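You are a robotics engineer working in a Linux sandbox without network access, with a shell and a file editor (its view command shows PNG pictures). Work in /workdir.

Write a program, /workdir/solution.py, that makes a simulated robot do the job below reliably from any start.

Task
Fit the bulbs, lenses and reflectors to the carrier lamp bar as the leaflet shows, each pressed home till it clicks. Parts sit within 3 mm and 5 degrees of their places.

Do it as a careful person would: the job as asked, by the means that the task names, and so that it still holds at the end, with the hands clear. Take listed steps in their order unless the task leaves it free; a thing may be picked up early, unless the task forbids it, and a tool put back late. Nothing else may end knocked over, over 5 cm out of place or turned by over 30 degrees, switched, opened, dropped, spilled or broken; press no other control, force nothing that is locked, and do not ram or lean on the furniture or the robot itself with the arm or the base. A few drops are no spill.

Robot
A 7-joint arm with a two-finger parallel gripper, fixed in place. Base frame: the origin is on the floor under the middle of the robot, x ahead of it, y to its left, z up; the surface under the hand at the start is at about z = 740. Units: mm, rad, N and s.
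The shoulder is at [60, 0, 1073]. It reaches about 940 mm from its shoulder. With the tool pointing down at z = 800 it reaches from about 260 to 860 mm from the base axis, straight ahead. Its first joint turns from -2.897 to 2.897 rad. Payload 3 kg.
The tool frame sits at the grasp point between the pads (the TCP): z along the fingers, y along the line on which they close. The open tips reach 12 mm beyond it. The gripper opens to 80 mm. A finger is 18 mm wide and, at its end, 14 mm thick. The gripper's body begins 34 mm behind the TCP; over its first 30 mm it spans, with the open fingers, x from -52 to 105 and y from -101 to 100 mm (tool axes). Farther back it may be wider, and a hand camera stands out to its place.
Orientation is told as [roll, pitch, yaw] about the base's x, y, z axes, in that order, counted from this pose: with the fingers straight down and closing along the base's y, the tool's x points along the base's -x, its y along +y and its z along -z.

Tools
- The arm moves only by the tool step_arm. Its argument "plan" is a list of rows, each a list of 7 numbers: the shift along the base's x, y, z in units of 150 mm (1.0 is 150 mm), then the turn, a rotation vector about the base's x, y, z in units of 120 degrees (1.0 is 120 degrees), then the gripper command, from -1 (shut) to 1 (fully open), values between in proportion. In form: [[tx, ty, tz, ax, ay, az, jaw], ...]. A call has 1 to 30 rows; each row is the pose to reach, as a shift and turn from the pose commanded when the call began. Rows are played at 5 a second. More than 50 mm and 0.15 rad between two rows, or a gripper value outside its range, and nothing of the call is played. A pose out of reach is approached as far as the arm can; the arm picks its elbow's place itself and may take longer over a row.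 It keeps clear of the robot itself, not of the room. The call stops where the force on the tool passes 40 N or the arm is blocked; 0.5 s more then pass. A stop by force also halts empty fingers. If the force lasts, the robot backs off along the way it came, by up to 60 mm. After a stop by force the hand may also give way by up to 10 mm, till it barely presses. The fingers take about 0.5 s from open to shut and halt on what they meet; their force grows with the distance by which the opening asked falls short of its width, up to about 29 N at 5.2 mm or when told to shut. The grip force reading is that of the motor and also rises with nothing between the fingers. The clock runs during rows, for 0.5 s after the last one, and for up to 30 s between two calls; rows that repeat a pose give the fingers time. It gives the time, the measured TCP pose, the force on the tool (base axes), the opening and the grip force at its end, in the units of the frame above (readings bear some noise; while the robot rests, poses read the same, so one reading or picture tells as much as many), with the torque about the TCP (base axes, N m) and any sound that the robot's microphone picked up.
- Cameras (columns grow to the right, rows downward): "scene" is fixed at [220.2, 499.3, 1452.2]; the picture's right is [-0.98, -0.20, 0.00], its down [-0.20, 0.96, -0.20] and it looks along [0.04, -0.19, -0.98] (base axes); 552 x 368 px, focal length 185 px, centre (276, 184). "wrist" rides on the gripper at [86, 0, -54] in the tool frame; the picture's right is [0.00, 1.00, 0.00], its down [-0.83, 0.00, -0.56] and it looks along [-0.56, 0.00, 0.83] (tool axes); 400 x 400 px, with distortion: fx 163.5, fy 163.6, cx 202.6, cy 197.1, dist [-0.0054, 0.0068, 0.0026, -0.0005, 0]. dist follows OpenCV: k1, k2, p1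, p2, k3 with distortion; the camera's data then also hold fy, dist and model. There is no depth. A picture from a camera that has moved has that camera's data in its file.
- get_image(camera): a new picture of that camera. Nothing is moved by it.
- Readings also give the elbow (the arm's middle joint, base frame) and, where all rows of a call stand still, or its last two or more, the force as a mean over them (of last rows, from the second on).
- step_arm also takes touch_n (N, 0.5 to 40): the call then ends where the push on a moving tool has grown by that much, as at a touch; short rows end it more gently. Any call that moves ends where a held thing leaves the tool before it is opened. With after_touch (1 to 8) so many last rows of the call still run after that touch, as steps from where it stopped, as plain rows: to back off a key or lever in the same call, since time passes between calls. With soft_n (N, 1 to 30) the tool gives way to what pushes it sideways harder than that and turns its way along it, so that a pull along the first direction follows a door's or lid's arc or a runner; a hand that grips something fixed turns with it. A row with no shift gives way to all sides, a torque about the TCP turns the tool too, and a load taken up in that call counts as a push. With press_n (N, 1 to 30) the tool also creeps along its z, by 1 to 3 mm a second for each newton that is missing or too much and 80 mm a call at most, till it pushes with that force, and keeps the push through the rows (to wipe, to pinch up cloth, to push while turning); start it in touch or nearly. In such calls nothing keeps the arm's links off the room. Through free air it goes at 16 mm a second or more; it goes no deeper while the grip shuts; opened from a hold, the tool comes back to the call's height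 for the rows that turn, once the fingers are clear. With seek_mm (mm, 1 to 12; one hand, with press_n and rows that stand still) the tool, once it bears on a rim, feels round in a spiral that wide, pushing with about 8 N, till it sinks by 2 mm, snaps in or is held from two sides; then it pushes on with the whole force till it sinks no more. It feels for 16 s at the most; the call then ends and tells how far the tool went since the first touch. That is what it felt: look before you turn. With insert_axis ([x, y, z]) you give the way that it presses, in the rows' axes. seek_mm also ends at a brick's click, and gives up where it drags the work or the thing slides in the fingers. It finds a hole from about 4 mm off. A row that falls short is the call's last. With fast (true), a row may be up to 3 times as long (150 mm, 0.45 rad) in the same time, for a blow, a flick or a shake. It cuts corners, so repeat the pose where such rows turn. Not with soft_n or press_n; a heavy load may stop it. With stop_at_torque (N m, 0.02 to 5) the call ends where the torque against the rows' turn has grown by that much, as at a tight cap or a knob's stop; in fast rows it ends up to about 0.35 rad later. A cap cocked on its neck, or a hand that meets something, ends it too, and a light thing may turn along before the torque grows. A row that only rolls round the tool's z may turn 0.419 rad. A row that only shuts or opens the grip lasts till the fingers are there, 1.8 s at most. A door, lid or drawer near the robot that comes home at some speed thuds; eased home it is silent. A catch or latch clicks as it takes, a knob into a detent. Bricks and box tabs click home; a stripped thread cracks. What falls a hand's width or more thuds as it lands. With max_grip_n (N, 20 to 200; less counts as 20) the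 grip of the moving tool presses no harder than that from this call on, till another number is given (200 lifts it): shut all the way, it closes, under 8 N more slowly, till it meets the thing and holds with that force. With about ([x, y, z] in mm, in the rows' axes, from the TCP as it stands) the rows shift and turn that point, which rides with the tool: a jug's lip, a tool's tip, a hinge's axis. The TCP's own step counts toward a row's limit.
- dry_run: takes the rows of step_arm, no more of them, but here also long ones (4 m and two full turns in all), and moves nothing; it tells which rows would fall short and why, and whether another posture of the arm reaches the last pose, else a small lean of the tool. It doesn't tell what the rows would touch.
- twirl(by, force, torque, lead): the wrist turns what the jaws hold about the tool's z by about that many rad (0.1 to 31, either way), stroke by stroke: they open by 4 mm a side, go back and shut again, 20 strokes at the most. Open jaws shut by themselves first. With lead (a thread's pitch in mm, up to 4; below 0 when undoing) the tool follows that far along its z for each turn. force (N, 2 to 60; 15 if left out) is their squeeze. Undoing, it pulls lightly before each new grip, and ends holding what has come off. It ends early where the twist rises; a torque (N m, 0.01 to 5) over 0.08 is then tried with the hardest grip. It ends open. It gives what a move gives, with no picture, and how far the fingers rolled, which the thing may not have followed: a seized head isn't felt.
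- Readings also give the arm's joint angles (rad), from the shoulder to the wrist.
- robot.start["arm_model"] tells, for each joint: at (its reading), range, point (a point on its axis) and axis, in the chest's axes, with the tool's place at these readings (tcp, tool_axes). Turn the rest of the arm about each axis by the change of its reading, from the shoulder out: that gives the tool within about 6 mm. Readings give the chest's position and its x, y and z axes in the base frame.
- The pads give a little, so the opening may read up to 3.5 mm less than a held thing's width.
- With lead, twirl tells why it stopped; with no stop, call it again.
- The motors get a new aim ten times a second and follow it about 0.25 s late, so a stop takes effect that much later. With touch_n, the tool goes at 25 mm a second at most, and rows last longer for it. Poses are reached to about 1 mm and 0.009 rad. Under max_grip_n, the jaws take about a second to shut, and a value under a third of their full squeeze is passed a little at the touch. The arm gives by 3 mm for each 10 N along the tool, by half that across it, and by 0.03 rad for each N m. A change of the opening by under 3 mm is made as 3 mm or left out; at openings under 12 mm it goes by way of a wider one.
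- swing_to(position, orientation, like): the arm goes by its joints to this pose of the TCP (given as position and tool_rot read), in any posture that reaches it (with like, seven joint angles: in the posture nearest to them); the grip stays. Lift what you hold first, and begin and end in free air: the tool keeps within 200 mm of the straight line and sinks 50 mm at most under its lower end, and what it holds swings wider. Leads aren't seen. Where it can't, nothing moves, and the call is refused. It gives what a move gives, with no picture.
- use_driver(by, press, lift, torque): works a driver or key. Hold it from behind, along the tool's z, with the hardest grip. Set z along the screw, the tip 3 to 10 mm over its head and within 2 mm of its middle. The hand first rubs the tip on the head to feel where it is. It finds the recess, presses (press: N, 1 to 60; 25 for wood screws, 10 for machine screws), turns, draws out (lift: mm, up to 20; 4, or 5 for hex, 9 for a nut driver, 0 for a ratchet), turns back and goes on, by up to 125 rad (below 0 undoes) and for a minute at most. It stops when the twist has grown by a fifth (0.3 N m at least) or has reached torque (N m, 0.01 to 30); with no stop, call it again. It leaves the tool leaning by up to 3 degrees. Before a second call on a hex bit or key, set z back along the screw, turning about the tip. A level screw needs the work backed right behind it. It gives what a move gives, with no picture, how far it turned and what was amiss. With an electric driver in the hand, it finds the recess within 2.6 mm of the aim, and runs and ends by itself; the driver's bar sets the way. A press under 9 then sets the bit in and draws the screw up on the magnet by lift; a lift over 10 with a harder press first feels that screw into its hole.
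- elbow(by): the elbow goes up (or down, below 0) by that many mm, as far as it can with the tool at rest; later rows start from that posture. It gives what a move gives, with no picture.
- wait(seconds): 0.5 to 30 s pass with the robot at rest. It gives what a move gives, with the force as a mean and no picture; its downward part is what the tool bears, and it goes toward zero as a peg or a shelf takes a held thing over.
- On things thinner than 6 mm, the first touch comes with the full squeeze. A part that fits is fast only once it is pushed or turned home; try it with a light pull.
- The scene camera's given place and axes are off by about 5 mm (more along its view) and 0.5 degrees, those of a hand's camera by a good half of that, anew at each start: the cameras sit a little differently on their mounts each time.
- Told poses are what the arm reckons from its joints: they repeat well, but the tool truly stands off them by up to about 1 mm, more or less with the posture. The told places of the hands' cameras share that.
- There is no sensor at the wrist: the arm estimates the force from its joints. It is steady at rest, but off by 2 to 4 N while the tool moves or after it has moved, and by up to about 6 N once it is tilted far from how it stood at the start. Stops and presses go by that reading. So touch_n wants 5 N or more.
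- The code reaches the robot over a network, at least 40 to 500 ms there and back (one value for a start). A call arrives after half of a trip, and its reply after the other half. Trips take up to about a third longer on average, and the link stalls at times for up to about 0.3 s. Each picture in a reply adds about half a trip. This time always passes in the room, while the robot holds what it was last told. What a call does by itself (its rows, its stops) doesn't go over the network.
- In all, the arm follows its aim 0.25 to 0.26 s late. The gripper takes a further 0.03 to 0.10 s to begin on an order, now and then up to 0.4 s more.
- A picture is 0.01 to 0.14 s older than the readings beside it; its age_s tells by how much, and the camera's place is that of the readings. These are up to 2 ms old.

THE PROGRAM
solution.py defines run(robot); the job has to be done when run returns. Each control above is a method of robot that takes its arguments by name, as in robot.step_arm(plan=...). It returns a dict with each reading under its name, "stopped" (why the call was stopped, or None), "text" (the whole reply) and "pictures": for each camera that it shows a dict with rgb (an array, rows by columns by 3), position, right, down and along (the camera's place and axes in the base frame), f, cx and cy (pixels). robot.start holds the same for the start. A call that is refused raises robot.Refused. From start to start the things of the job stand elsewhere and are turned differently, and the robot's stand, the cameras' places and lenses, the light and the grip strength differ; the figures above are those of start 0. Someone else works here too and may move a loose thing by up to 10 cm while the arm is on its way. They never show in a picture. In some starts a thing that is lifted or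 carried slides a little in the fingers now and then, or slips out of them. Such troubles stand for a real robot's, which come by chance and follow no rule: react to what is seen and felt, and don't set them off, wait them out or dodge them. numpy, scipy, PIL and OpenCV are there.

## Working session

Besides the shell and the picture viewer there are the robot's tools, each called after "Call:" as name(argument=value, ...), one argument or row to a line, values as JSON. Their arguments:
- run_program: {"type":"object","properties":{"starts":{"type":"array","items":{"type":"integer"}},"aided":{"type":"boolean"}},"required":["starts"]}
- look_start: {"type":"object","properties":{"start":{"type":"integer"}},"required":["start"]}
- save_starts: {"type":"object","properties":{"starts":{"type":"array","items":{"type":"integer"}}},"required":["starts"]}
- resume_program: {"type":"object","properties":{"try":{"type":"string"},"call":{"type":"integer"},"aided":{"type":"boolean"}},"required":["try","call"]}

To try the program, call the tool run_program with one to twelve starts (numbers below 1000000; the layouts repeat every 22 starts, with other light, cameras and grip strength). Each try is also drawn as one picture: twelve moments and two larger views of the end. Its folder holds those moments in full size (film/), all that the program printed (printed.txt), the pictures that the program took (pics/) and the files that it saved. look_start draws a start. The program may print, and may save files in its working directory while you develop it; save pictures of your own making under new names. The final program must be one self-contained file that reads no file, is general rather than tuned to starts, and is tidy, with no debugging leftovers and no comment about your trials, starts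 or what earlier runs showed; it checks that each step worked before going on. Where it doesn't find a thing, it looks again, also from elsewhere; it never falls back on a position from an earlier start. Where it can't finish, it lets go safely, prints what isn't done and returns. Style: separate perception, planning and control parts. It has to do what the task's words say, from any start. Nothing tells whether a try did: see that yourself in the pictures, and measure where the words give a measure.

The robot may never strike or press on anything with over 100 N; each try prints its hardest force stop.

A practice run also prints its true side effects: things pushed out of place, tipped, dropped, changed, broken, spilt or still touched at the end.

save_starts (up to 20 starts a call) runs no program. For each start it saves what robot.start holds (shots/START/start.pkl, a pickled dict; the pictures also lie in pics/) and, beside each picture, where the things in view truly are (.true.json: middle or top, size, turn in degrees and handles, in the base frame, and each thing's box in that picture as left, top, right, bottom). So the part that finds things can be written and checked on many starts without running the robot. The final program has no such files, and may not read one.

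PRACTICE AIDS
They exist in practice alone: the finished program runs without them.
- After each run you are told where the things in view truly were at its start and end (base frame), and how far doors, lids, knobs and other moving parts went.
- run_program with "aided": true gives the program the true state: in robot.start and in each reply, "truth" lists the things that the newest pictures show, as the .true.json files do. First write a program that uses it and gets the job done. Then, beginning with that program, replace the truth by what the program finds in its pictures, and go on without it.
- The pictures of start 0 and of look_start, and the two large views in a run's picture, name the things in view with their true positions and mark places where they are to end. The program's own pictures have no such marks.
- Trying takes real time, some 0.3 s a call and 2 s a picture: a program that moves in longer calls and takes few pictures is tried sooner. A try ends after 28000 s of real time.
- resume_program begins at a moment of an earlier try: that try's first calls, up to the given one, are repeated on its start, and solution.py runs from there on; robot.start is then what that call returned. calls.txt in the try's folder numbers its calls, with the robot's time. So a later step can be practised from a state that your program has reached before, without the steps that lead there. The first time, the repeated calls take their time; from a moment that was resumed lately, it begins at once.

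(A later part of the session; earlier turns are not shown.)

```bash
cd /workdir && cat src/c_planning.py
```

```text
# ======================================================================================
# Planning
# ======================================================================================

class Kinematics:
    """The arm's model; every method takes many postures at once."""

    def __init__(self, start):
        model = start["arm_model"]
        chest = Pose(np.array(start["chest position"], float), np.array(start["chest axes"], float).T)
        self.at = np.array(model["at"], float)
        self.low, self.high = np.array(model["range"], float).T
        self.low[3] = max(self.low[3], 0.45)    # with a straighter elbow the reach shrinks again
        self.points = chest(model["point"])
        axes = np.array(model["axis"], float) @ chest.R.T
        self.axes = axes / np.linalg.norm(axes, axis=1)[:, None]
        self.tool = chest @ Pose(np.array(model["tcp"], float), turn(turn_of(np.array(model["tool_axes"], float).T)))
        self.shoulder = self.points[0]

    def forward(self, joints):
        """The tool's places and axes, and each joint's point and axis."""
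        R, shift = np.tile(np.eye(3), (len(joints), 1, 1)), np.zeros((len(joints), 3))
        points, axes = np.empty((2, len(joints), 7, 3))
        for j in range(7):
            points[:, j], axes[:, j] = R @ self.points[j] + shift, R @ self.axes[j]
            angle, cross = (joints[:, j] - self.at[j])[:, None, None], np.cross(np.eye(3), self.axes[j])
            R = R @ (np.eye(3) + np.sin(angle) * cross + (1 - np.cos(angle)) * (cross @ cross))
            shift = points[:, j] - R @ self.points[j]
        return R @ self.tool.p + shift, R @ self.tool.R, points, axes

    def pose(self, joints):
        p, R, _, _ = self.forward(joints[None])
        return Pose(p[0], R[0])

    def solve(self, p, R, seeds, easing=0):
        """Postures near the seeds and whether each reaches its pose; easing rounds draw them off the joints' ends."""
        joints = seeds.copy()
        middle, half = (self.low + self.high) / 2, (self.high - self.low) / 2
        for k in range(easing + 10):
            at, facing, points, axes = self.forward(joints)
            miss = np.c_[(p - at) / 300, turn_of(R @ facing.transpose(0, 2, 1))]
            slopes = np.concatenate([np.cross(axes, at[:, None] - points) / 300, axes], axis=2)
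            inverse = slopes @ np.linalg.inv(slopes.transpose(0, 2, 1) @ slopes + 1e-3 * np.eye(6))
            spread = (joints - middle) / half
            ease = -0.15 * (3 * spread ** 7 + spread * [0, 0, 1.5, 0, 0.1, 0, 0]) * (k < easing)
            step = ease + (inverse @ (miss - (ease[:, None] @ slopes)[:, 0])[..., None])[..., 0]
            step /= np.maximum(1, abs(step).max(1) / 0.35)[:, None]
            joints = np.clip(joints + step, self.low + 0.1, self.high - 0.1)
        return joints, np.linalg.norm(miss, axis=1) < 0.003

    def seeds(self, p, R, wrist):
        """First guesses with the elbow up and the wrist's two bending joints as given."""
        joints = np.tile([0.0, 0.7, 0.0, 1.9, *wrist, 0.0], (len(p), 1))
        joints[:, 0] = np.arctan2(p[:, 1] - self.shoulder[1], p[:, 0] - self.shoulder[0])
        left = self.forward(joints)[1].transpose(0, 2, 1) @ R
        middle = (self.low[6] + self.high[6]) / 2
        joints[:, 6] = middle + wrap(np.arctan2(left[:, 1, 0] - left[:, 0, 1], left[:, 0, 0] + left[:, 1, 1]) - middle)
        return joints

    def strain(self, joints):
        """A cost for postures near the joints' ends, with the elbow swung out or the wrist turned over."""
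        margin = np.minimum(joints - self.low, self.high - joints)
        return 12 * np.square(np.maximum(0.45 - margin, 0)).sum(1) + 0.4 * abs(joints[:, 2]) + 0.1 * abs(joints[:, 4])


def box_skin(low, high, spacing=7.0):
    """Points on the faces of a box."""
    lines = [np.linspace(a, b, int(np.ceil((b - a) / spacing)) + 1) for a, b in zip(low, high)]
    points = np.array(list(itertools.product(*lines)))
    return points[np.any(np.isclose(points, low) | np.isclose(points, high), axis=1)]


BODY_SKIN = np.vstack([box_skin(*box) for box in BODY_BOXES])
FINGER_SKIN = np.vstack([box_skin(*box, 5.0) for box in finger_boxes(0.0)])


def finger_skin(opening):
    half = len(FINGER_SKIN) // 2
    return FINGER_SKIN + np.repeat([[0, -opening / 2, 0], [0, opening / 2, 0]], half, axis=0)


def finger_depth(facing):
    """How far the lowest corner of the fingers lies under the TCP."""
    return float(-(FINGER_SKIN @ facing[2]).min())


def clearance(points, solids, limit=30.0):
    """The least distance from the points to the solids, up to the limit."""
    low, high = points.min(0), points.max(0)
    least = limit
    for solid in solids:
        if np.linalg.norm(solid.middle - np.clip(solid.middle, low, high)) < solid.radius + limit:
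            least = min(least, float((solid.normals @ points.T - solid.offsets[:, None]).max(0).min()))
    return least


@dataclass(frozen=True, eq=False)
class Load:
    """A part in the hand."""
    kind: Kind
    pose: Pose      # in the tool frame
    width: float    # between the pads

    def skin(self):
        half = np.array(self.kind.size) / 2
        return self.pose(box_skin(-half, half, 10.0))


@dataclass(frozen=True, eq=False)
class Reach:
    """A pose of the hand for some work, and the way to it: down from a hover pose."""
    pose: Pose
    opening: float
    cost: float
    load: Load = None           # what the hand will hold, or holds
    hover: Pose = None
    posture: np.ndarray = None  # at the hover pose


def cheapest_first(reaches):
    return sorted(reaches, key=lambda reach: reach.cost)


class Planner:
    """Chooses grasps, views and routes that the arm reaches without touching anything."""

    GAP = 3.0           # least distance from the hand to a thing
    CRUISE = 64.0       # least height over the table on the way, so that a lens passes under

    def __init__(self, kinematics, scene):
        self.kinematics, self.scene = kinematics, scene

    # ---- Clearance and reach ----

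    def room(self, pose, opening, solids):
        """The hand's clearance at work; the fingertips alone may come close to what lies under them."""
        body, fingers = pose(BODY_SKIN), pose(finger_skin(opening))
        if fingers[:, 2].min() < self.scene.table + 0.9 or body[:, 2].min() < self.scene.table + 4:
            return -1.0
        return min(clearance(body, solids, 14.0), clearance(fingers + 2.5 * UP, solids, 14.0))

    def arm_room(self, joints):
        """The clearance of wrist and forearm from the low things on the table, and from the tall ones."""
        p, R, points, _ = self.kinematics.forward(joints)
        balls = [(p - R[:, :, 2] * back, radius) for back, radius in ((130, 50), (180, 55), (240, 58))]
        balls += [(points[:, 4] + t * (points[:, 3] - points[:, 4]), radius)
                  for t, radius in ((0, 70), (0.25, 90), (0.6, 75), (1, 80))]
        middles, radii = np.array([middle for middle, _ in balls]), np.array([[radius] for _, radius in balls])
        lenses = [part.solid() for part in self.scene.loose if part.kind.family == "lens"]
        distances = [solid.distance(middles) for solid in self.scene.leaflet_solids() + self.scene.fitted_solids() + lenses]
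        return (np.min(distances + [middles[..., 2] - self.scene.table - SOCKET_TOP], axis=0) - radii).min(0)

    def hover_over(self, pose, skin):
        """The lowest pose straight above from which the hand can travel."""
        points, solids = pose(skin), self.scene.solids()
        rise = max(0.0, self.scene.table + self.CRUISE + 4 - points[:, 2].min())
        while rise < 160 and clearance(points + rise * UP, solids) < 18:
            rise += 8
        return pose.shifted(rise * UP)

    def hand_skin(self, opening, load=None):
        return np.vstack([BODY_SKIN, finger_skin(opening)] + ([load.skin()] if load else []))

    def postures(self, poses, now):
        """For each pose the best posture and its cost, which is infinite where there is none."""
        p, R = np.array([pose.p for pose in poses]), np.array([pose.R for pose in poses])
        seeds = [self.kinematics.seeds(p, R, wrist) for wrist in ((0, 0.8), (1.7, 0.7), (-1.7, 0.7), (0, -0.3))]
        seeds.append(np.tile(now, (len(p), 1)))
        joints, reached = self.kinematics.solve(np.vstack([p] * len(seeds)), np.vstack([R] * len(seeds)),
                                                np.vstack(seeds), easing=30)
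        cost = self.kinematics.strain(joints) + 0.25 * np.linalg.norm(joints - now, axis=1)
        cost = np.where(reached & (self.arm_room(joints) > 5), cost, np.inf).reshape(len(seeds), -1)
        return joints.reshape(len(seeds), -1, 7)[cost.argmin(0), np.arange(len(p))], cost.min(0)

    def choose(self, options, now, solids, accept=None, gap=GAP, patience=200):
        """The best of these reaches that is clear, within reach and accepted, with its hover pose; or None.

        The options come cheapest first; no more than patience of them are put to accept.
        """
        clear = (replace(option, cost=option.cost + 0.15 * (14 - room))
                 for option in options if (room := self.room(option.pose, option.opening, solids)) >= gap)
        while some := list(itertools.islice(clear, 40)):
            joints, costs = self.postures([option.pose for option in some], now)
            for i in np.argsort(costs + [option.cost for option in some])[:np.isfinite(costs).sum()]:
                hover = self.hover_over(some[i].pose, self.hand_skin(some[i].opening, some[i].load))
                posture, reached = self.kinematics.solve(hover.p[None], hover.R[None], joints[i][None], easing=6)
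                reach = replace(some[i], hover=hover, posture=posture[0])
                if reached[0] and (accept is None or accept(reach)):
                    return reach
                if (patience := patience - 1) == 0:
                    return None
        return None

    # ---- Routes ----

    def route(self, start, goal, opening, load):
        """Postures to swing through from start to goal, or None."""
        skin, solids = self.hand_skin(opening, load)[::2], self.scene.solids()

        def rooms(joints):
            p, R, _, _ = self.kinematics.forward(joints)
            clouds = [skin @ facing.T + at for at, facing in zip(p, R)]
            return np.minimum(self.arm_room(joints) + 10, [
                min(clearance(cloud, solids), cloud[:, 2].min() - self.scene.table - self.CRUISE + 15) for cloud in clouds])

        def passable(a, b):
            joints = np.linspace(a, b, int(abs(b - a).max() / 0.05) + 3)
            p = self.kinematics.forward(joints)[0]
            strays = np.linalg.norm(p - np.linspace(p[0], p[-1], len(p)), axis=1).max()
            sinks = min(p[0, 2], p[-1, 2]) - p[:, 2].min()
            return strays < 130 and sinks < 35 and rooms(joints).min() >= need

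        def between(a, b, depth):
            if passable(a, b):
                return [b]
            if depth == 0:
                return None
            ends = self.kinematics.forward(np.array([a, b]))[0] - self.kinematics.shoulder
            middle = (a + b) / 2
            azimuth = bearing(ends[0]) + wrap(bearing(ends[1]) - bearing(ends[0])) / 2
            radius, height = np.hypot(ends[:, 0], ends[:, 1]).mean(), ends[:, 2].max()
            places = np.array([self.kinematics.shoulder + max(radius - pull, 420) * heading(azimuth) + (height + rise) * UP
                               for rise, pull in ((15, 0), (50, 30), (100, 70), (170, 140))])
            vias, _ = self.kinematics.solve(places, self.kinematics.pose(middle).R[None], np.tile(middle, (len(places), 1)))
            for via in vias[rooms(vias) >= need]:
                first = between(a, via, depth - 1)
                second = first and between(via, b, depth - 1)
                if second:
                    return first + second
            return None

        need = min(13.0, rooms(np.array([start, goal])).min() - 3)
        return next(filter(None, (between(start, goal, depth) for depth in range(4))), None)

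    # ---- Views ----

    def outward(self, point):
        return bearing(point - self.kinematics.shoulder)

    def view(self, options, now):
        """The best of these (camera place, tool axes, cost) as a reach, or None."""
        skin, solids = self.hand_skin(80.0), self.scene.solids()

        def free(pose):
            points = pose(skin)
            return clearance(points, solids) > 20 and points[:, 2].min() > self.scene.table + self.CRUISE + 4

        reaches = cheapest_first(Reach(Pose(eye - R @ CAMERA_AT, R), 80.0, cost) for eye, R, cost in options)
        return self.choose((reach for reach in reaches if free(reach.pose)), now, solids)

    def view_from_above(self, point, now, height=165.0, unlike=None):
        """A view of this place, from as nearly straight above as the arm can; turned well away from the pose unlike."""
        out, options = self.outward(point), []
        for back, higher, swing, tip in itertools.product((0, 50, 110, 190), (0, 60), range(-150, 151, 30), (20, 8)):
            eye = np.array([*point[:2], self.scene.table + height + higher]) - back * heading(out)
            slant = np.arctan2(back, height + higher)
            pitch = deg(tip + 8) - slant * np.cos(deg(swing))
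            R = hand_axes(out + deg(swing), pitch, -slant * np.sin(deg(swing)) * 0.5)
            if unlike is None or np.linalg.norm(turn_of(R @ unlike.R.T)) > deg(70):
                options.append((eye, R, back / 25 + higher / 40 + abs(swing) / 400))
        return self.view(options, now)

    def view_at(self, point, yaw, pitch, distance, now):
        """A view with this place in the middle of the picture, from about this direction."""
        options = []
        for swing, tip, farther in itertools.product((0, -15, 15, -30, 30), (0, -8, 8, -16), (0, 40, 90)):
            R = hand_axes(yaw + deg(swing), pitch + deg(tip))
            options.append((point - R @ CAMERA_ALONG * (distance + farther), R, abs(swing) / 8 + abs(tip) / 4 + farther / 20))
        return self.view(options, now)

    # ---- Grasps ----

    def grasp(self, part, facing, offset, height, width, cost, play):
        """A grasp with the TCP so far off the part's middle and so high, or as low as the fingertips allow."""
        spot = part.pose([*offset, 0])
        pose = Pose(np.array([*spot[:2], part.floor + max(height, finger_depth(facing) + 1.5)]), facing)
        # The closing pads turn the part square to them.
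        squared = about_z(wrap(bearing(facing[:, 1]) - part.pose.yaw, np.pi / 2)) @ part.pose.R
        held = Pose(spot - squared @ [*offset, 0], squared)
        return Reach(pose, min(80.0, width + play), cost, Load(part.kind, pose.inverse() @ held, width))

    def fitting_grasps(self, part):
        """Grasps from which the part can be fitted."""
        kind, yaw = part.kind, part.pose.yaw
        if kind.family == "bulb":
            # The hand leans over the glass, so that a quarter turn stands the bulb on its stem.
            return [self.grasp(part, hand_axes(yaw, deg(pitch)), (max(8.0, BULB_GRIP - kind.seat), 0), 0, kind.size[1],
                               abs(pitch - 45) / 6 + (18 - play) / 8, play)
                    for pitch, play in itertools.product((45, 41, 49), (18, 11))]
        if kind.family == "lens":
            return [self.grasp(part, hand_axes(yaw + swing, deg(pitch)), (0, 0), height, kind.size[1],
                               abs(pitch) / 10 + (height - 36) / 20 + (24 - play) / 10, play)
                    for swing, pitch, height, play in itertools.product((0, np.pi), (0, -12, 12), (36, 45), (24, 12))]
        return [self.grasp(part, hand_axes(deg(swing)), (0, 0), 14.5, kind.size[1], (20 - play) / 10, play)
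                for swing, play in itertools.product(range(0, 360, 15), (20, 10))]

    def usual_grasp(self, kind):
        """The best of the fitting grasps, for a part with room all round."""
        return cheapest_first(self.fitting_grasps(Part(kind, self.scene.bar.shifted(kind.size[2] / 2 * UP))))[0]

    def moving_grasps(self, part):
        """Grasps that serve to lay the part elsewhere."""
        kind, yaw = part.kind, part.pose.yaw
        length, width, height = kind.size
        if kind.family == "reflector":
            ways, heights = [(swing, (0, 0), width, 0.0, 14) for swing in range(0, 360, 15)], (0,)
        elif kind.family == "bulb":
            # Pads that close askew turn the bulb as they meet it.
            ways = [(swing + askew, (along, 0), width, abs(askew) / 12 + (6 - along) / 6, play + abs(askew) * 0.35)
                    for swing in (0, 180) for askew in (0, -20, 20, -40, 40) for along in (6, 0) for play in (14, 8)]
            ways += [(swing + askew, (0, aside), length, 4 + abs(aside) / 4 + abs(askew) / 12, play)
                     for swing in (90, 270) for askew in (0, -25, 25) for aside in (0, -5, 5) for play in (12, 7)]
            heights = (0, height / 2 + 8)
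        else:
            inset = length / 2 - 18
            ways = [(swing + askew, (along, 0), width, abs(askew) / 8 + abs(along) / 30, 26 if askew else 18)
                    for swing in ((0, 90, 180, 270) if length == width else (0, 180))
                    for askew in (0, -20, 20) for along in ((0,) if length == width else (0, -inset, inset))]
            heights = (36, 44)
        return [self.grasp(part, hand_axes(yaw + deg(swing), deg(pitch)), offset, z, span,
                           cost + abs(pitch) / 20 + z / 40 - play / 30, play)
                for (swing, offset, span, cost, play), pitch, z
                in itertools.product(ways, (0, -10, 10, -20, 20, -30, 30, 40, 48), heights)]

    def pick(self, part, grasps, now, without=(), accept=None, gap=GAP, patience=200):
        """The best of these grasps, or None."""
        own = [part.solid()]
        sparing = (grasp for grasp in cheapest_first(grasps) if clearance(grasp.pose(BODY_SKIN), own) > 2)
        return self.choose(sparing, now, self.scene.solids(without=(part, *without)), accept, gap, patience)

    def pick_to_fit(self, part, side, now):
        """The best grasp with which the part can be taken and fitted as it lies, or None."""
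        return self.pick(part, self.fitting_grasps(part), now, patience=12,
                         accept=lambda grasp: self.fitting(grasp.load, side, grasp.posture, (part,)))

    # ---- Placings ----

    def fitting(self, load, side, now, without=()):
        """The reach that puts a held part in its place on the bar, or None."""
        place = self.scene.place(load.kind, side)
        swings = (0, 180) if load.kind.family == "lens" else range(0, 360, 10)
        options = [Reach(Pose(place.p, about_z(deg(swing)) @ place.R) @ load.pose.inverse(), load.width + 8, 0.0, load)
                   for swing in swings]
        return self.choose(options, now, self.scene.solids(without))

    def free_poses(self, kind, near, avoid, solids):
        """Poses in which a part may lie on the table, with their costs, cheapest first."""
        spots = self.scene.spots + kind.size[2] / 2 * UP
        radius = np.hypot(*(spots - self.kinematics.shoulder)[:, :2].T)
        free = np.min([solid.distance(spots) for solid in solids], axis=0) - kind.size[0] / 2
        cost = np.linalg.norm(spots - near, axis=1) / 200 + abs(radius - 560) / 80 - np.minimum(free, 60) / 25
        if avoid is not None:
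            cost += 4 * ramp(-self.scene.bar_solids()[0].distance(spots), -120, -60)
            free[np.linalg.norm(spots - avoid, axis=1) < 190] = 0
        usable = np.flatnonzero((free > 12) & (radius > 340) & (radius < 780))
        for i, swing in itertools.product(usable[np.argsort(cost[usable])], range(-150, 181, 30)):
            yield Pose(spots[i], about_z(self.outward(spots[i]) + deg(swing))), cost[i]

    def laying(self, load, now, near, ready=False, avoid=None, without=()):
        """The reach that lays a held part on a free spot of the table, or None.

        With ready, the usual grasp can take it from there; with avoid, it lies well off that place and the bar.
        """
        solids = self.scene.solids(without)

        def holding(load, opening, poses):
            return (Reach(pose @ load.pose.inverse(), opening, cost, load) for pose, cost in poses)

        def lay_at(poses):
            return self.choose(holding(load, load.width + 12, poses), now, solids)

        def lay_for(grasp):
            return lay_at([(grasp.pose @ grasp.load.pose, 0.0)])

        poses = self.free_poses(load.kind, near, avoid, solids)
        if not ready:
            return lay_at(poses)
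        usual = self.usual_grasp(load.kind)
        grasp = self.choose(holding(usual.load, usual.opening, poses), now, solids, lay_for, gap=6.5, patience=60)
        return grasp and lay_for(grasp)

    def dragging(self, part, now):
        """The reach that sets the shut fingertips on a far part, and the shift that brings it nearer; or None."""
        solids, out = self.scene.solids(without=(part,)), self.outward(part.pose.p)
        half = np.array(part.kind.size) / 2
        skin = part.pose(box_skin(-half, half, 10.0))

        def free_run(way):
            need = min(10.0, clearance(skin, solids) - 1)
            blocked = (run for run in range(10, 110, 10) if clearance(skin + run * way, solids) < need)
            return next(blocked, 110) - 10

        def gain(shift):
            return -shift @ heading(out)

        def best_shift(reach):
            return next((shift for shift in shifts if gain(shift) > 15 and all(
                self.room(reach.pose.shifted(t * shift), 0.0, solids) >= self.GAP for t in (0.25, 0.5, 0.75, 1.0))), None)

        ways = [-heading(out + deg(swing)) for swing in range(-60, 61, 15)]
        shifts, options = sorted((free_run(way) * way for way in ways), key=gain, reverse=True), []
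        for swing, lean, spin, beyond in itertools.product((0, -20, 20), (25, 35, 45, 55), range(0, 360, 30), (8, 0, -10)):
            facing = hand_axes(out + deg(swing), -deg(lean)) @ about_z(deg(spin))
            corners = FINGER_SKIN @ facing.T
            tip = corners[corners[:, 2] < corners[:, 2].min() + 1].mean(0)
            pose = Pose(part.pose.p + half[2] * UP + beyond * heading(out) - tip, facing)
            options.append(Reach(pose, 0.0, lean / 30 + abs(np.sin(deg(spin))) - beyond / 10))
        reach = self.choose(cheapest_first(options), now, solids, lambda reach: best_shift(reach) is not None)
        return reach and (reach, best_shift(reach))
```

```bash
cd /workdir && cat src/d_control.py
```

```text
# ======================================================================================
# Control
# ======================================================================================

class Trouble(Exception):
    """A move did not go as planned."""


class Arm:
    """The robot's calls and its latest readings."""

    def __init__(self, robot):
        self.robot = robot
        self.opening = 80.0     # as asked
        self.clicks = 0
        self._read(robot.start)

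    def _read(self, reply):
        facing = Rotation.from_euler("xyz", reply["tool_rot"]).as_matrix() @ FINGERS_DOWN
        self.pose = Pose(np.array(reply["position"], float), facing)
        self.joints = np.array(reply["joint angles"], float)
        self.force = np.array(reply["wrist_force"], float)
        self.width = float(reply["gripper_width"])
        self.stopped = reply.get("stopped")
        self.clicks += any(sound in str(reply.get("heard", "")) for sound in ("snap", "click"))
        return reply

    def shift(self, vector, rotation=np.zeros(3), step=30.0, rest=0, **options):
        """Move along a straight line, with rest rows at its end."""
        count = max(1, int(np.ceil(max(np.linalg.norm(vector) / step, np.linalg.norm(rotation) / 0.12))))
        stride = np.r_[np.asarray(vector) / 150, np.asarray(rotation) / deg(120)] / count
        jaw = float(np.clip(self.opening / 40 - 1, -1, 1))
        while count > 0:
            rows = [[*(k * stride).tolist(), jaw] for k in range(1, min(count, 30 - rest) + 1)]
            count -= len(rows)
            self._read(self.robot.step_arm(plan=rows + rows[-1:] * (rest if count == 0 else 0), **options))
            if self.stopped:
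                return

    def line(self, goal, **options):
        """Go straight to a pose; as the move is reckoned from the readings, it also trims a remaining error."""
        self.shift(goal.p - self.pose.p, turn_of(goal.R @ self.pose.R.T), **options)

    def swing(self, pose, posture):
        """Go by the joints; False if the robot refuses."""
        angles = Rotation.from_matrix(pose.R @ FINGERS_DOWN).as_euler("xyz")
        try:
            self._read(self.robot.swing_to(position=pose.p.tolist(), orientation=angles.tolist(), like=posture.tolist()))
        except self.robot.Refused:
            return False
        return True

    def jaws(self, opening):
        if opening != self.opening:
            self.opening = opening
            self.shift(np.zeros(3), rest=1)

    def picture(self):
        self._read(self.robot.wait(seconds=0.5))
        return View(self.robot.get_image(camera="wrist")["pictures"]["wrist"], self.pose, self.width)


class Hand:
    """Guarded moves and skills; each checks its outcome and raises Trouble if that is wrong."""

    FIRM = 34.0     # the hardest push on a part, N
    GIVE = 0.45     # how far the arm gives, mm per N

    def __init__(self, arm, planner):
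        self.arm, self.planner, self.scene = arm, planner, planner.scene
        self.load = None

    # ---- Moving about ----

    def holds(self):
        return self.load is not None and -4.5 < self.arm.width - self.load.width < 2.5

    def check_load(self):
        if self.load is not None and not self.holds():
            name, self.load = self.load.kind.name, None
            raise Trouble(f"the {name} is not between the fingers")

    def travel(self, reach):
        """Swing to the hover pose of a reach."""
        arm, kinematics = self.arm, self.planner.kinematics
        route = self.planner.route(arm.joints, reach.posture, max(arm.width, arm.opening), self.load)
        if route is None:
            raise Trouble("no free way for the arm")
        for posture in route:
            if not arm.swing(kinematics.pose(posture), posture):
                for between in np.linspace(arm.joints, posture, 5)[1:]:
                    if not arm.swing(kinematics.pose(between), between):
                        arm.line(kinematics.pose(between))
                    if arm.stopped:
                        break
            self.check_load()
            if arm.stopped or np.linalg.norm(arm.pose.p - kinematics.pose(posture).p) > 15:
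                raise Trouble("the arm was held up on its way")

    def lower(self, goal, step=5.0, touch=7.0):
        """Go down to a pose until something bears the hand; gives the height that is left."""
        for _ in range(5):
            height = self.arm.pose.p[2]
            self.arm.line(goal, step=step, touch_n=touch)
            self.check_load()
            if not self.arm.stopped or height - self.arm.pose.p[2] < 0.5:
                break
        return float(self.arm.pose.p[2] - goal.p[2])

    def feel_down(self, pose, beyond, touch=5.0):
        """Creep down to a pose and a little beyond it; gives the height over the pose at which that ended."""
        return self.lower(pose.shifted(-beyond * UP), step=1.5, touch=touch) - beyond

    def lower_freely(self, goal):
        """Go down to a pose that should be clear, and settle there."""
        if self.lower(goal) > 2.5 or np.linalg.norm(self.arm.pose.p - goal.p) > 6:
            raise Trouble("the hand met something on its way down")
        self.settle(goal)

    def settle(self, goal):
        for _ in range(2):
            if np.linalg.norm(self.arm.pose.p - goal.p) > 0.6:
                self.arm.line(goal, rest=1)

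    def rise(self):
        """Go straight up until the hand is free to travel."""
        skin = self.planner.hand_skin(self.arm.width, self.load)
        rise = self.planner.hover_over(self.arm.pose, skin).p - self.arm.pose.p
        if rise[2] > 2:
            self.arm.shift(rise + 2 * UP, step=14.0)
        self.check_load()

    def look(self, reach):
        self.travel(reach)
        self.arm.jaws(80.0)
        return self.arm.picture().mount(self.scene.mount)

    # ---- Taking and laying down ----

    def take(self, part, grasp):
        """Grip a part and lift it. It is looked at once more from just above, as it may have been moved."""
        arm, goal = self.arm, grasp.pose
        self.travel(grasp)
        arm.jaws(grasp.opening)
        if has_moved(arm.picture().mount(self.scene.mount), part):
            raise Trouble(f"the {part.kind.name} is not where it was")
        self.lower_freely(goal.shifted(4 * UP))
        gap = goal.p[2] - finger_depth(goal.R) - part.floor
        if gap < 3.5:
            # The fingertips come close to the surface, so they feel for its true height first.
            goal = goal.shifted(np.clip(self.feel_down(goal.shifted(-gap * UP), 4.0), -3, 3) * UP)
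        self.settle(goal)
        arm.jaws(0.0)
        self.load = replace(grasp.load, pose=grasp.load.pose.shifted((goal.p - arm.pose.p) @ arm.pose.R * [1, 0, 1]))
        self.check_load()
        self.scene.loose.remove(part)
        self.rise()

    def let_go(self, play):
        """Open the fingers by this much and go up."""
        self.arm.jaws(min(80.0, self.load.width + play))
        self.load = None
        self.rise()

    def lay(self, reach):
        """Lay the held part on the table; gives it as it should lie there."""
        self.travel(reach)
        self.lower(reach.pose.shifted(8 * UP))
        if self.feel_down(reach.pose, 5.0) < -3.5:
            raise Trouble("no table was felt under the part")
        part = Part(self.load.kind, reach.pose @ self.load.pose)
        self.scene.loose.append(part)
        self.let_go(12.0)
        return part

    def drag(self, part, reach, shift):
        """Press lightly on a lens and draw it over the table."""
        arm = self.arm
        self.travel(reach)
        arm.jaws(0.0)
        arm.line(reach.pose.shifted(10 * UP), step=5.0, touch_n=7.0)
        if abs(self.feel_down(reach.pose, 8.0)) > 5:
            raise Trouble(f"the top of the {part.kind.name} was not felt")
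        arm.shift(-7.0 * self.GIVE * UP)
        arm.shift(shift, step=5.0, touch_n=20.0)
        part.pose = part.pose.shifted(shift)
        self.rise()

    # ---- Fitting ----

    def seek(self, width):
        """Feel round for the way in; True once the part has sunk or is held from the sides."""
        self.arm.shift(np.zeros(3), rest=2, press_n=14.0, seek_mm=width, insert_axis=[0.0, 0.0, -1.0])
        self.check_load()
        return "sank" in (self.arm.stopped or "")

    def push(self):
        """Push down, harder step by step, until it clicks or the push is firm; then take the push back."""
        arm, clicks = self.arm, self.arm.clicks
        idle, aim = arm.force[2], arm.pose.p[2]
        for _ in range(16):
            missing = self.FIRM - (arm.force[2] - idle)
            if arm.clicks > clicks or missing < 2:
                break
            step = min(2.2, missing * self.GIVE)
            arm.shift(-step * UP, rest=1)
            aim = arm.pose.p[2] if arm.stopped else aim - step
        arm.shift(max(0.0, arm.pose.p[2] - aim - 1.0) * UP, rest=1)

    def insert(self, seat):
        """Set the held part on its place and press it home till it clicks."""
        arm, clicks = self.arm, self.arm.clicks
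        self.lower(seat.shifted(18 * UP))
        self.settle(seat.shifted(18 * UP))
        entered = self.feel_down(seat, 4.0, touch=9.0) < 4.0 or arm.clicks > clicks or self.seek(4.0) or self.seek(7.0)
        if entered and arm.clicks == clicks:
            self.push()
        if arm.clicks == clicks:
            raise Trouble(f"the {self.load.kind.name} did not click, {arm.pose.p[2] - seat.p[2]:.1f} mm over its seat")
```

```bash
cd /workdir && cat src/e_job.py src/z_dev.py
```

```text
# ======================================================================================
# The job
# ======================================================================================

def step_name(kind, side):
    return f"{'left' if side < 0 else 'right'} {kind.name}"


class Job:
    ATTEMPTS = 16   # rounds of looking and handling for each part

    def __init__(self, robot):
        self.start = robot.start
        self.arm, self.kinematics = Arm(robot), Kinematics(robot.start)
        self.scene = self.planner = self.hand = None
        self.station = None     # the view of the whole bar
        self.tracker = None
        self.current = None     # the part that is being worked on
        self.searches = 0       # how often the whole table was searched in vain

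    # ---- Getting to know the table ----

    def find_bar(self):
        """The bar's rough pose, from the first pictures or else from a look round."""
        arm, pictures = self.arm, self.start["pictures"]
        views = [View(pictures["scene"]), View(pictures["wrist"], arm.pose, arm.width)]
        bar = spot_bar(views, TABLE_GUESS, 0.3)
        home = bearing(arm.pose.p - self.kinematics.shoulder)
        for swing in (0, 40, 80, -40, -80):
            if bar is not None:
                break
            azimuth = home + deg(swing)
            place = np.array([*(self.kinematics.shoulder + 450 * heading(azimuth))[:2], TABLE_GUESS + 340])
            arm.swing(Pose(place, hand_axes(azimuth)), np.r_[azimuth, 0, 0, 2.2, 0, 1, 0])
            views.append(arm.picture())
            bar = spot_bar(views, TABLE_GUESS, 0.3)
        if bar is None:
            raise Trouble("the lamp bar is nowhere in sight")
        return bar

    def facing_frame(self):
        """The bar's frame with y pointing away from the robot."""
        bar = self.scene.bar
        return bar if bar.R[:, 1] @ (bar.p - self.kinematics.shoulder) > 0 else Pose(bar.p, bar.R @ about_z(np.pi))

    def overviews(self):
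        """Pictures from high over the near side of the table."""
        frame, shoulder, views = self.facing_frame(), self.kinematics.shoulder * [1, 1, 0], []
        for x in sorted((-360, -120, 120, 360), key=lambda x: x * np.sign(frame.local(self.arm.pose.p)[0]), reverse=True):
            out = frame([x, -110, 0]) * [1, 1, 0] - shoulder
            options = []
            for radius, pitch in itertools.product((1.0, 0.92, 0.84), (4, 12)):
                R = hand_axes(frame.yaw + np.pi / 2 - x / 1440, deg(pitch))
                place = shoulder + out * radius * min(1, 640 / np.linalg.norm(out)) + (self.scene.table + 290) * UP
                options.append((place + R @ CAMERA_AT, R, 30 * (1 - radius) + pitch / 4))
            reach = self.planner.view(options, self.arm.joints)
            if reach is not None:
                views.append(self.hand.look(reach))
        return views

    def bar_views(self):
        """Near pictures of the bar from very different sides, which also show how the camera sits on the hand."""
        frame, views = self.facing_frame(), []
        sense = np.sign(frame.local(self.arm.pose.p)[0]) or 1.0
        for x, swing, pitch, distance in ((200, 0, -28, 230), (120, -80, 5, 190), (0, 0, 30, 190),
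                                          (-120, 80, 5, 190), (-200, 0, -28, 230)):
            reach = self.planner.view_at(frame([sense * x, 0, BAR_TOP]), frame.yaw + deg(90 + sense * swing),
                                         deg(pitch), distance, self.arm.joints)
            if reach is not None:
                views.append(self.hand.look(reach))
        return views

    def survey(self):
        """Find the bar, the leaflet, the blocks and the parts, and calibrate the hand's camera."""
        self.scene = scene = Scene(self.find_bar())
        self.planner = Planner(self.kinematics, scene)
        self.hand = Hand(self.arm, self.planner)
        scene.leaflet = self.facing_frame() @ flat_pose(0, 110, 0, 0), 450.0    # all that it may take up
        views = self.overviews()
        bar = spot_bar(views, scene.table, 0.35, scene.bar)
        if bar is None:
            raise Trouble("the lamp bar is not where it seemed to be")
        scene.bar, scene.mount, _ = fit_bar(views, right_way_round(views, bar), scene.mount)
        scene.leaflet = spot_leaflet(views, scene) or scene.leaflet
        near = self.bar_views()
        scene.bar, scene.mount, agreeing = fit_bar(views + near, scene.bar, scene.mount)
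        if agreeing < 600:
            raise Trouble("the lamp bar could not be measured")
        views = [view.mount(scene.mount) for view in views + near]
        scene.leaflet = spot_leaflet(views, scene) or scene.leaflet
        scene.blocks = spot_blocks(views, scene)
        scene.loose = merge_parts([part for view in views for part in spot_parts(view, scene)])
        self.check_bar()
        for part in [part for part in scene.loose if part.quality < SURE]:
            self.inspect(part)
        scene.spots = table_spots(scene)

    def check_bar(self):
        """Look at the whole bar, always from the same pose, and follow it if it has shifted; gives the view."""
        scene, frame = self.scene, self.facing_frame()
        self.station = self.station or self.planner.view_at(frame([0, 35, 0]), frame.yaw + np.pi / 2, deg(26), 340,
                                                            self.arm.joints)
        if self.station is None:
            raise Trouble("the lamp bar can't be looked at")
        view = self.hand.look(self.station)
        self.tracker = self.tracker or BarTracker(view, scene.bar)
        bar = self.tracker.follow(view, scene)
        if bar is None:
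            raise Trouble("the lamp bar is not seen well")
        scene.bar = bar
        update_parts(view, scene)
        return view

    def look_down_on(self, point, height=165.0, unlike=None):
        reach = self.planner.view_from_above(point, self.arm.joints, height, unlike)
        return reach and self.hand.look(reach)

    def inspect(self, part):
        """Measure a part from just above, if need be from two sides; False if it isn't there."""
        scene, view = self.scene, None
        for height in (165.0, 185.0):
            view = part in scene.loose and self.look_down_on(part.pose.p, height, view and view.hand)
            if not view:
                break
            aimed_at, part.quality, part.detail = part.pose.p, 0.0, 0.0
            update_parts(view, scene)
            if part.quality > SURE and (flat_distance(part.pose.p, aimed_at) < 15 or height > 165):
                break
        if part.quality < SURE:
            scene.loose = [other for other in scene.loose if other is not part]
        elif part.kind is AMBER_LENS and view:
            part.pose = ribs_across(view, part)
        return part in scene.loose

    def search(self, kind):
        """Look over the table, beginning near the hand, until the loose parts of this kind are known."""
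        scene, start = self.scene, self.arm.pose.p
        wanted = sum((kind, side) not in scene.fitted for side in (-1, 1))
        aside, height = ((0, 240.0), (90, 190.0), (45, 290.0))[self.searches % 3]
        spots = [scene.bar([x, y, 0]) for x in range(-450 - aside, 541, 180) for y in (-150, 150)]
        alike = [part for part in scene.loose if part.kind.colour == kind.colour and part.kind is not kind]
        for target in sorted(spots, key=lambda spot: flat_distance(spot, start)) + alike:
            known = [part for part in scene.loose if part.kind is kind]
            if len(known) >= wanted and any(part.failures < 2 for part in known):
                return
            if isinstance(target, Part):
                self.inspect(target)
            elif view := self.look_down_on(target, height):
                update_parts(view, scene)
        self.searches += 1

    # ---- Handling one part ----

    def choose_part(self, kind, side):
        """The loose part for this place: the one in hand so far, or the one that lies more to that side."""
        self.search(kind)
        parts = [part for part in self.scene.loose if part.kind is kind]
        if not parts:
            raise Trouble(f"no loose {kind.name} is in sight")
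        return min(parts, key=lambda part: (part.failures // 2, part is not self.current,
                                            -side * self.scene.bar.local(part.pose.p)[0]))

    def move_part(self, part, ready=False, avoid=None, gap=Planner.GAP):
        """Lay a part where it can be fitted from, or away from the place avoid; gives it, or None if that can't be."""
        planner, layings = self.planner, []

        def can_lay(grasp):
            layings.append(planner.laying(grasp.load, grasp.posture, part.pose.p, ready, avoid, (part,)))
            return layings[-1]

        grasp = planner.pick(part, planner.moving_grasps(part), self.arm.joints, accept=can_lay, gap=gap, patience=6)
        if grasp is None:
            return None
        self.hand.take(part, grasp)
        return self.hand.lay(layings[-1])

    def clear_away(self, point, helps, keep):
        """Move a loose part near this place without which helps() holds; False if there is none."""
        near = [part for part in self.scene.loose if part is not keep and flat_distance(part.pose.p, point) < 220]
        near.sort(key=lambda part: flat_distance(part.pose.p, point))
        groups = [(part,) for part in near] + list(itertools.combinations(near[:4], 2)) + [tuple(near)]
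        blockers = dict.fromkeys(part for group in groups if helps(group) for part in group)
        return any(not self.inspect(part) or self.move_part(part, avoid=point) for part in blockers)

    def make_ready(self, part, side):
        """Do one thing that brings a part nearer to being fitted, when it can't be as it lies."""
        planner, place = self.planner, self.scene.place(part.kind, side)

        def fits(without):
            return planner.fitting(planner.usual_grasp(part.kind).load, side, self.arm.joints, (part, *without))

        def grips(without):
            return planner.pick(part, planner.moving_grasps(part), self.arm.joints, without)

        if not fits(()):
            if not self.clear_away(place.p, fits, part):
                raise Trouble(f"the hand has no room at the place of the {part.kind.name}")
        elif moved := self.move_part(part, ready=True) or self.move_part(part, ready=True, gap=1.2):
            self.current = moved
        elif not grips(()) and self.clear_away(part.pose.p, grips, part):
            pass
        elif drag := part.kind.family != "bulb" and planner.dragging(part, self.arm.joints):
            self.hand.drag(part, *drag)
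        elif moved := self.move_part(part):
            self.current = moved
        else:
            raise Trouble(f"the hand has no room at the {part.kind.name}")

    def try_to_fit(self, kind, side):
        """One round: look at a part, then fit it or make it ready for that."""
        planner, hand = self.planner, self.hand
        self.current = part = self.choose_part(kind, side)
        if not self.inspect(part) or part.kind is not kind:
            return
        grasp = planner.pick_to_fit(part, side, self.arm.joints)
        if grasp is None:
            self.make_ready(part, side)
            return
        hand.take(part, grasp)
        reach = planner.fitting(hand.load, side, self.arm.joints) or planner.fitting(grasp.load, side, grasp.posture)
        hand.travel(reach)
        hand.insert(reach.pose)
        self.scene.fitted.append((kind, side))
        hand.let_go(8.0)
        self.confirm(kind, side)

    def confirm(self, kind, side):
        """See that a part has stayed in its place, looking more closely in doubt."""
        def shows(view):
            part = Part(kind, self.scene.place(kind, side))
            return not view or colour_share(view, part, ~view.free)[0] > 0.35

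        if not shows(self.check_bar()) and not shows(self.look_down_on(self.scene.place(kind, side).p, 200.0)):
            self.scene.fitted.remove((kind, side))
            raise Trouble(f"the {kind.name} has not stayed in its place")

    def free_hand(self):
        """Raise the hand and lay down whatever it holds."""
        hand, planner = self.hand, self.planner
        if not hand.holds():
            hand.load = None
            self.arm.jaws(max(self.arm.opening, min(80.0, self.arm.width + 10)))
        hand.rise()
        if hand.load is not None:
            start = hand.load, self.arm.joints, self.arm.pose.p
            reach = planner.laying(*start, ready=True) or planner.laying(*start)
            if reach is None:
                raise Trouble("there is no free spot on the table")
            self.current = hand.lay(reach)

    def fit(self, kind, side):
        troubled = False
        for _ in range(self.ATTEMPTS):
            try:
                if troubled:
                    self.free_hand()
                    self.check_bar()
                troubled = False
                if (kind, side) not in self.scene.fitted:
                    self.try_to_fit(kind, side)
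                if (kind, side) in self.scene.fitted:
                    return
            except Trouble as trouble:
                print(f"{step_name(kind, side)}: {trouble}")
                troubled = True
                if self.current is not None:
                    self.current.failures += 1
        raise Trouble(f"the {step_name(kind, side)} could not be fitted")

    def work(self):
        self.survey()
        for kind, side in STEPS:
            self.fit(kind, side)

    def give_up(self):
        """Leave the hand empty and clear of the work, as far as that can be done."""
        for _ in range(3 if self.hand else 0):
            try:
                self.free_hand()
                return
            except Trouble as trouble:
                print(f"While letting go: {trouble}")


def run(robot):
    job = Job(robot)
    try:
        job.work()
    except (Trouble, robot.Refused) as trouble:
        print(f"Stopped: {trouble}.")
        job.give_up()
    open_steps = [step_name(*step) for step in STEPS if job.scene is None or step not in job.scene.fitted]
    print("Not done: " + ", ".join(open_steps) if open_steps else "All parts are fitted and clicked home.")


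# ---- dev only ----
import pickle, time, traceback
_LOG = open('log.txt', 'w', buffering=1)
_print = print
def _l(*a): _print(*a, file=_LOG)
_r = lambda v, n=1: np.round(np.asarray(v, float), n).tolist()
_STD = {'stopped','text','time_s','position','tool_rot','wrist_force','moment','gripper_width','grasp_force','joint angles','elbow',"joints allow a turn about the tool's z of",'chest position','chest axes','truth','pictures','mean force','stops so far'}
class _Spy:
    def __init__(s, robot): s.r = robot; s.start = robot.start; s.Refused = robot.Refused; s.n = 0; s.job = None; s.t = 0; s.truth = None
    def __getattr__(s, name):
        def call(**kw):
            s.n += 1
            try: d = getattr(s.r, name)(**kw)
            except s.r.Refused as e: _l('  #%d' % s.n, name, 'REFUSED', str(e)[:200]); raise
            if name == 'get_image': d = {**s.last, **d}
            s.last = d; s.t = d['time_s']; ex = {k: v for k, v in d.items() if k not in _STD}
            if name == 'get_image':
                c = dict(d['pictures'][kw['camera']]); c['p'] = np.array(d['position']); c['R'] = Rotation.from_euler('xyz', d['tool_rot']).as_matrix() @ FINGERS_DOWN
                c['truth'] = s.truth = d.get('truth'); c['width'] = d['gripper_width']; j = s.job; c['joints'] = d['joint angles']
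                if j and j.scene:
                    sc = j.scene; f = lambda p: (p.p, p.R)
                    c['scene'] = dict(bar=f(sc.bar), mount=sc.mount, leaflet=sc.leaflet and (f(sc.leaflet[0]), sc.leaflet[1]), blocks=[f(b) for b in sc.blocks], loose=[(p.kind.name, f(p.pose), p.quality, p.detail) for p in sc.loose], fitted=[(k.name, x) for k, x in sc.fitted], load=j.hand and j.hand.load and (j.hand.load.kind.name, f(j.hand.load.pose), j.hand.load.width))
                pickle.dump(c, open('p_%04d.pkl' % s.n, 'wb')); _l('  #%d pic' % s.n)
            elif name != 'wait':
                o = {k: v for k, v in kw.items() if k not in ('plan', 'position', 'orientation', 'like')}
                w = 'by %s' % _r(np.array(kw['plan'][-1][:3]) * 150) if 'plan' in kw else 'dq %.2f' % abs(np.array(d['joint angles']) - kw.get('like', 0)).max()
                _l('  #%d %.0fs' % (s.n, s.t), name[:5], w, o or '', 'p', d['position'], 'F', d['wrist_force'], 'w', d['gripper_width'], 'q', _r(d['joint angles']), (d['stopped'] or '')[:70], ex or '')
            return d
        return call
def _wrap(cls, name, after=None):
    f = getattr(cls, name)
    def g(self, *a, **k):
        _l('>', name, *[(x.kind.name, _r(x.pose.p), round(np.degrees(x.pose.yaw)), 'q%.2f' % x.quality) if isinstance(x, Part) else x.name if isinstance(x, Kind) else ('cost %.1f' % x.cost, _r(x.pose.p), 'z', _r(x.pose.R[:, 2], 2), x.opening) if isinstance(x, Reach) else _r(x.p) if isinstance(x, Pose) else x if isinstance(x, (int, float)) else '' for x in a])
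        try: r = f(self, *a, **k)
        except Trouble as e: _l('! TROUBLE in', name, e, 'call', SPY.n); raise
        if after: after(self, r, *a)
        return r
    setattr(cls, name, g)
def _true(kind, p):
    T = [t for t in SPY.truth or [] if kind.name in t['name']]
    return min(T, key=lambda t: np.linalg.norm(t['centre'] - p)) if T else None
def _insp(job, ok, part):
    t = _true(part.kind, part.pose.p)
    _l('= inspect', ok, part.kind.name, _r(part.pose.p), 'q%.2f' % part.quality, t and ('err', _r(part.pose.p - t['centre']), round(np.degrees(wrap(part.pose.yaw - deg(t['yaw']), np.pi))), t['tilt']))
def _held(tag):
    def f(hand, *a):
        if AIDED and hand.load:
            hand.arm.picture(); p = hand.arm.pose @ hand.load.pose; t = _true(hand.load.kind, p.p)
            _l('= held', tag, hand.load.kind.name, t and (_r((t['centre'] - p.p) @ hand.arm.pose.R), 'world', _r(t['centre'] - p.p), 'tilt', t['tilt']))
    return f
def _surv(job, r):
    sc = job.scene; _l('= survey bar', _r(sc.bar.p), _r(np.degrees(sc.bar.yaw)), 'mount', _r(sc.mount[:3]), 'leaflet', _r(sc.leaflet[0].p, 0), round(sc.leaflet[1]), 'blocks', len(sc.blocks), [(p.kind.name, round(p.quality, 2)) for p in sc.loose])
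def _bar(job, r):
    T = [t for t in SPY.truth or [] if 'carrier' in t['name']]; b = job.scene.bar
    _l('= bar', _r(b.p[:2]), _r(np.degrees(b.yaw), 2), T and ('err', _r((b.p - T[0]['centre']) @ b.R)[:2], _r(np.degrees(wrap(b.yaw - deg(T[0]['yaw']))), 2)), len(job.scene.loose))
for _n in ('move_part', 'make_ready', 'search', 'free_hand', 'fit', 'clear_away', 'confirm'): _wrap(Job, _n)
_wrap(Job, 'inspect', _insp); _wrap(Job, 'survey', _surv); _wrap(Job, 'check_bar', _bar)
_wrap(Hand, 'take', _held('lifted')); _wrap(Hand, 'travel', _held('moved')); _wrap(Hand, 'lay'); _wrap(Hand, 'drag'); _wrap(Hand, 'seek'); _wrap(Hand, 'push')
_wrap(Hand, 'feel_down', lambda h, r, *a: _l('= felt %.1f' % r))
_wrap(Hand, 'insert', lambda h, r, *a: _l('= insert', h.load and h.load.kind.name, 'off', _r(h.arm.pose.p - a[0].p)))
def print(*a): _l('* ', *a)
_init = Job.__init__
def _ji(self, robot): _init(self, robot); robot.job = self
Job.__init__ = _ji
_run = run
def run(robot):
    global SPY, AIDED
    SPY = _Spy(robot); AIDED = robot.start.get('truth') is not None; t = time.process_time()
    try: globals().get('experiment', _run)(SPY)
    except Exception: _l(traceback.format_exc()); _print(traceback.format_exc()[-200:])
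    _print(len(SPY.job.scene.fitted), 'fitted; calls', SPY.n, 'sim %.0f' % SPY.t, 'cpu %.0f' % (time.process_time() - t))
```

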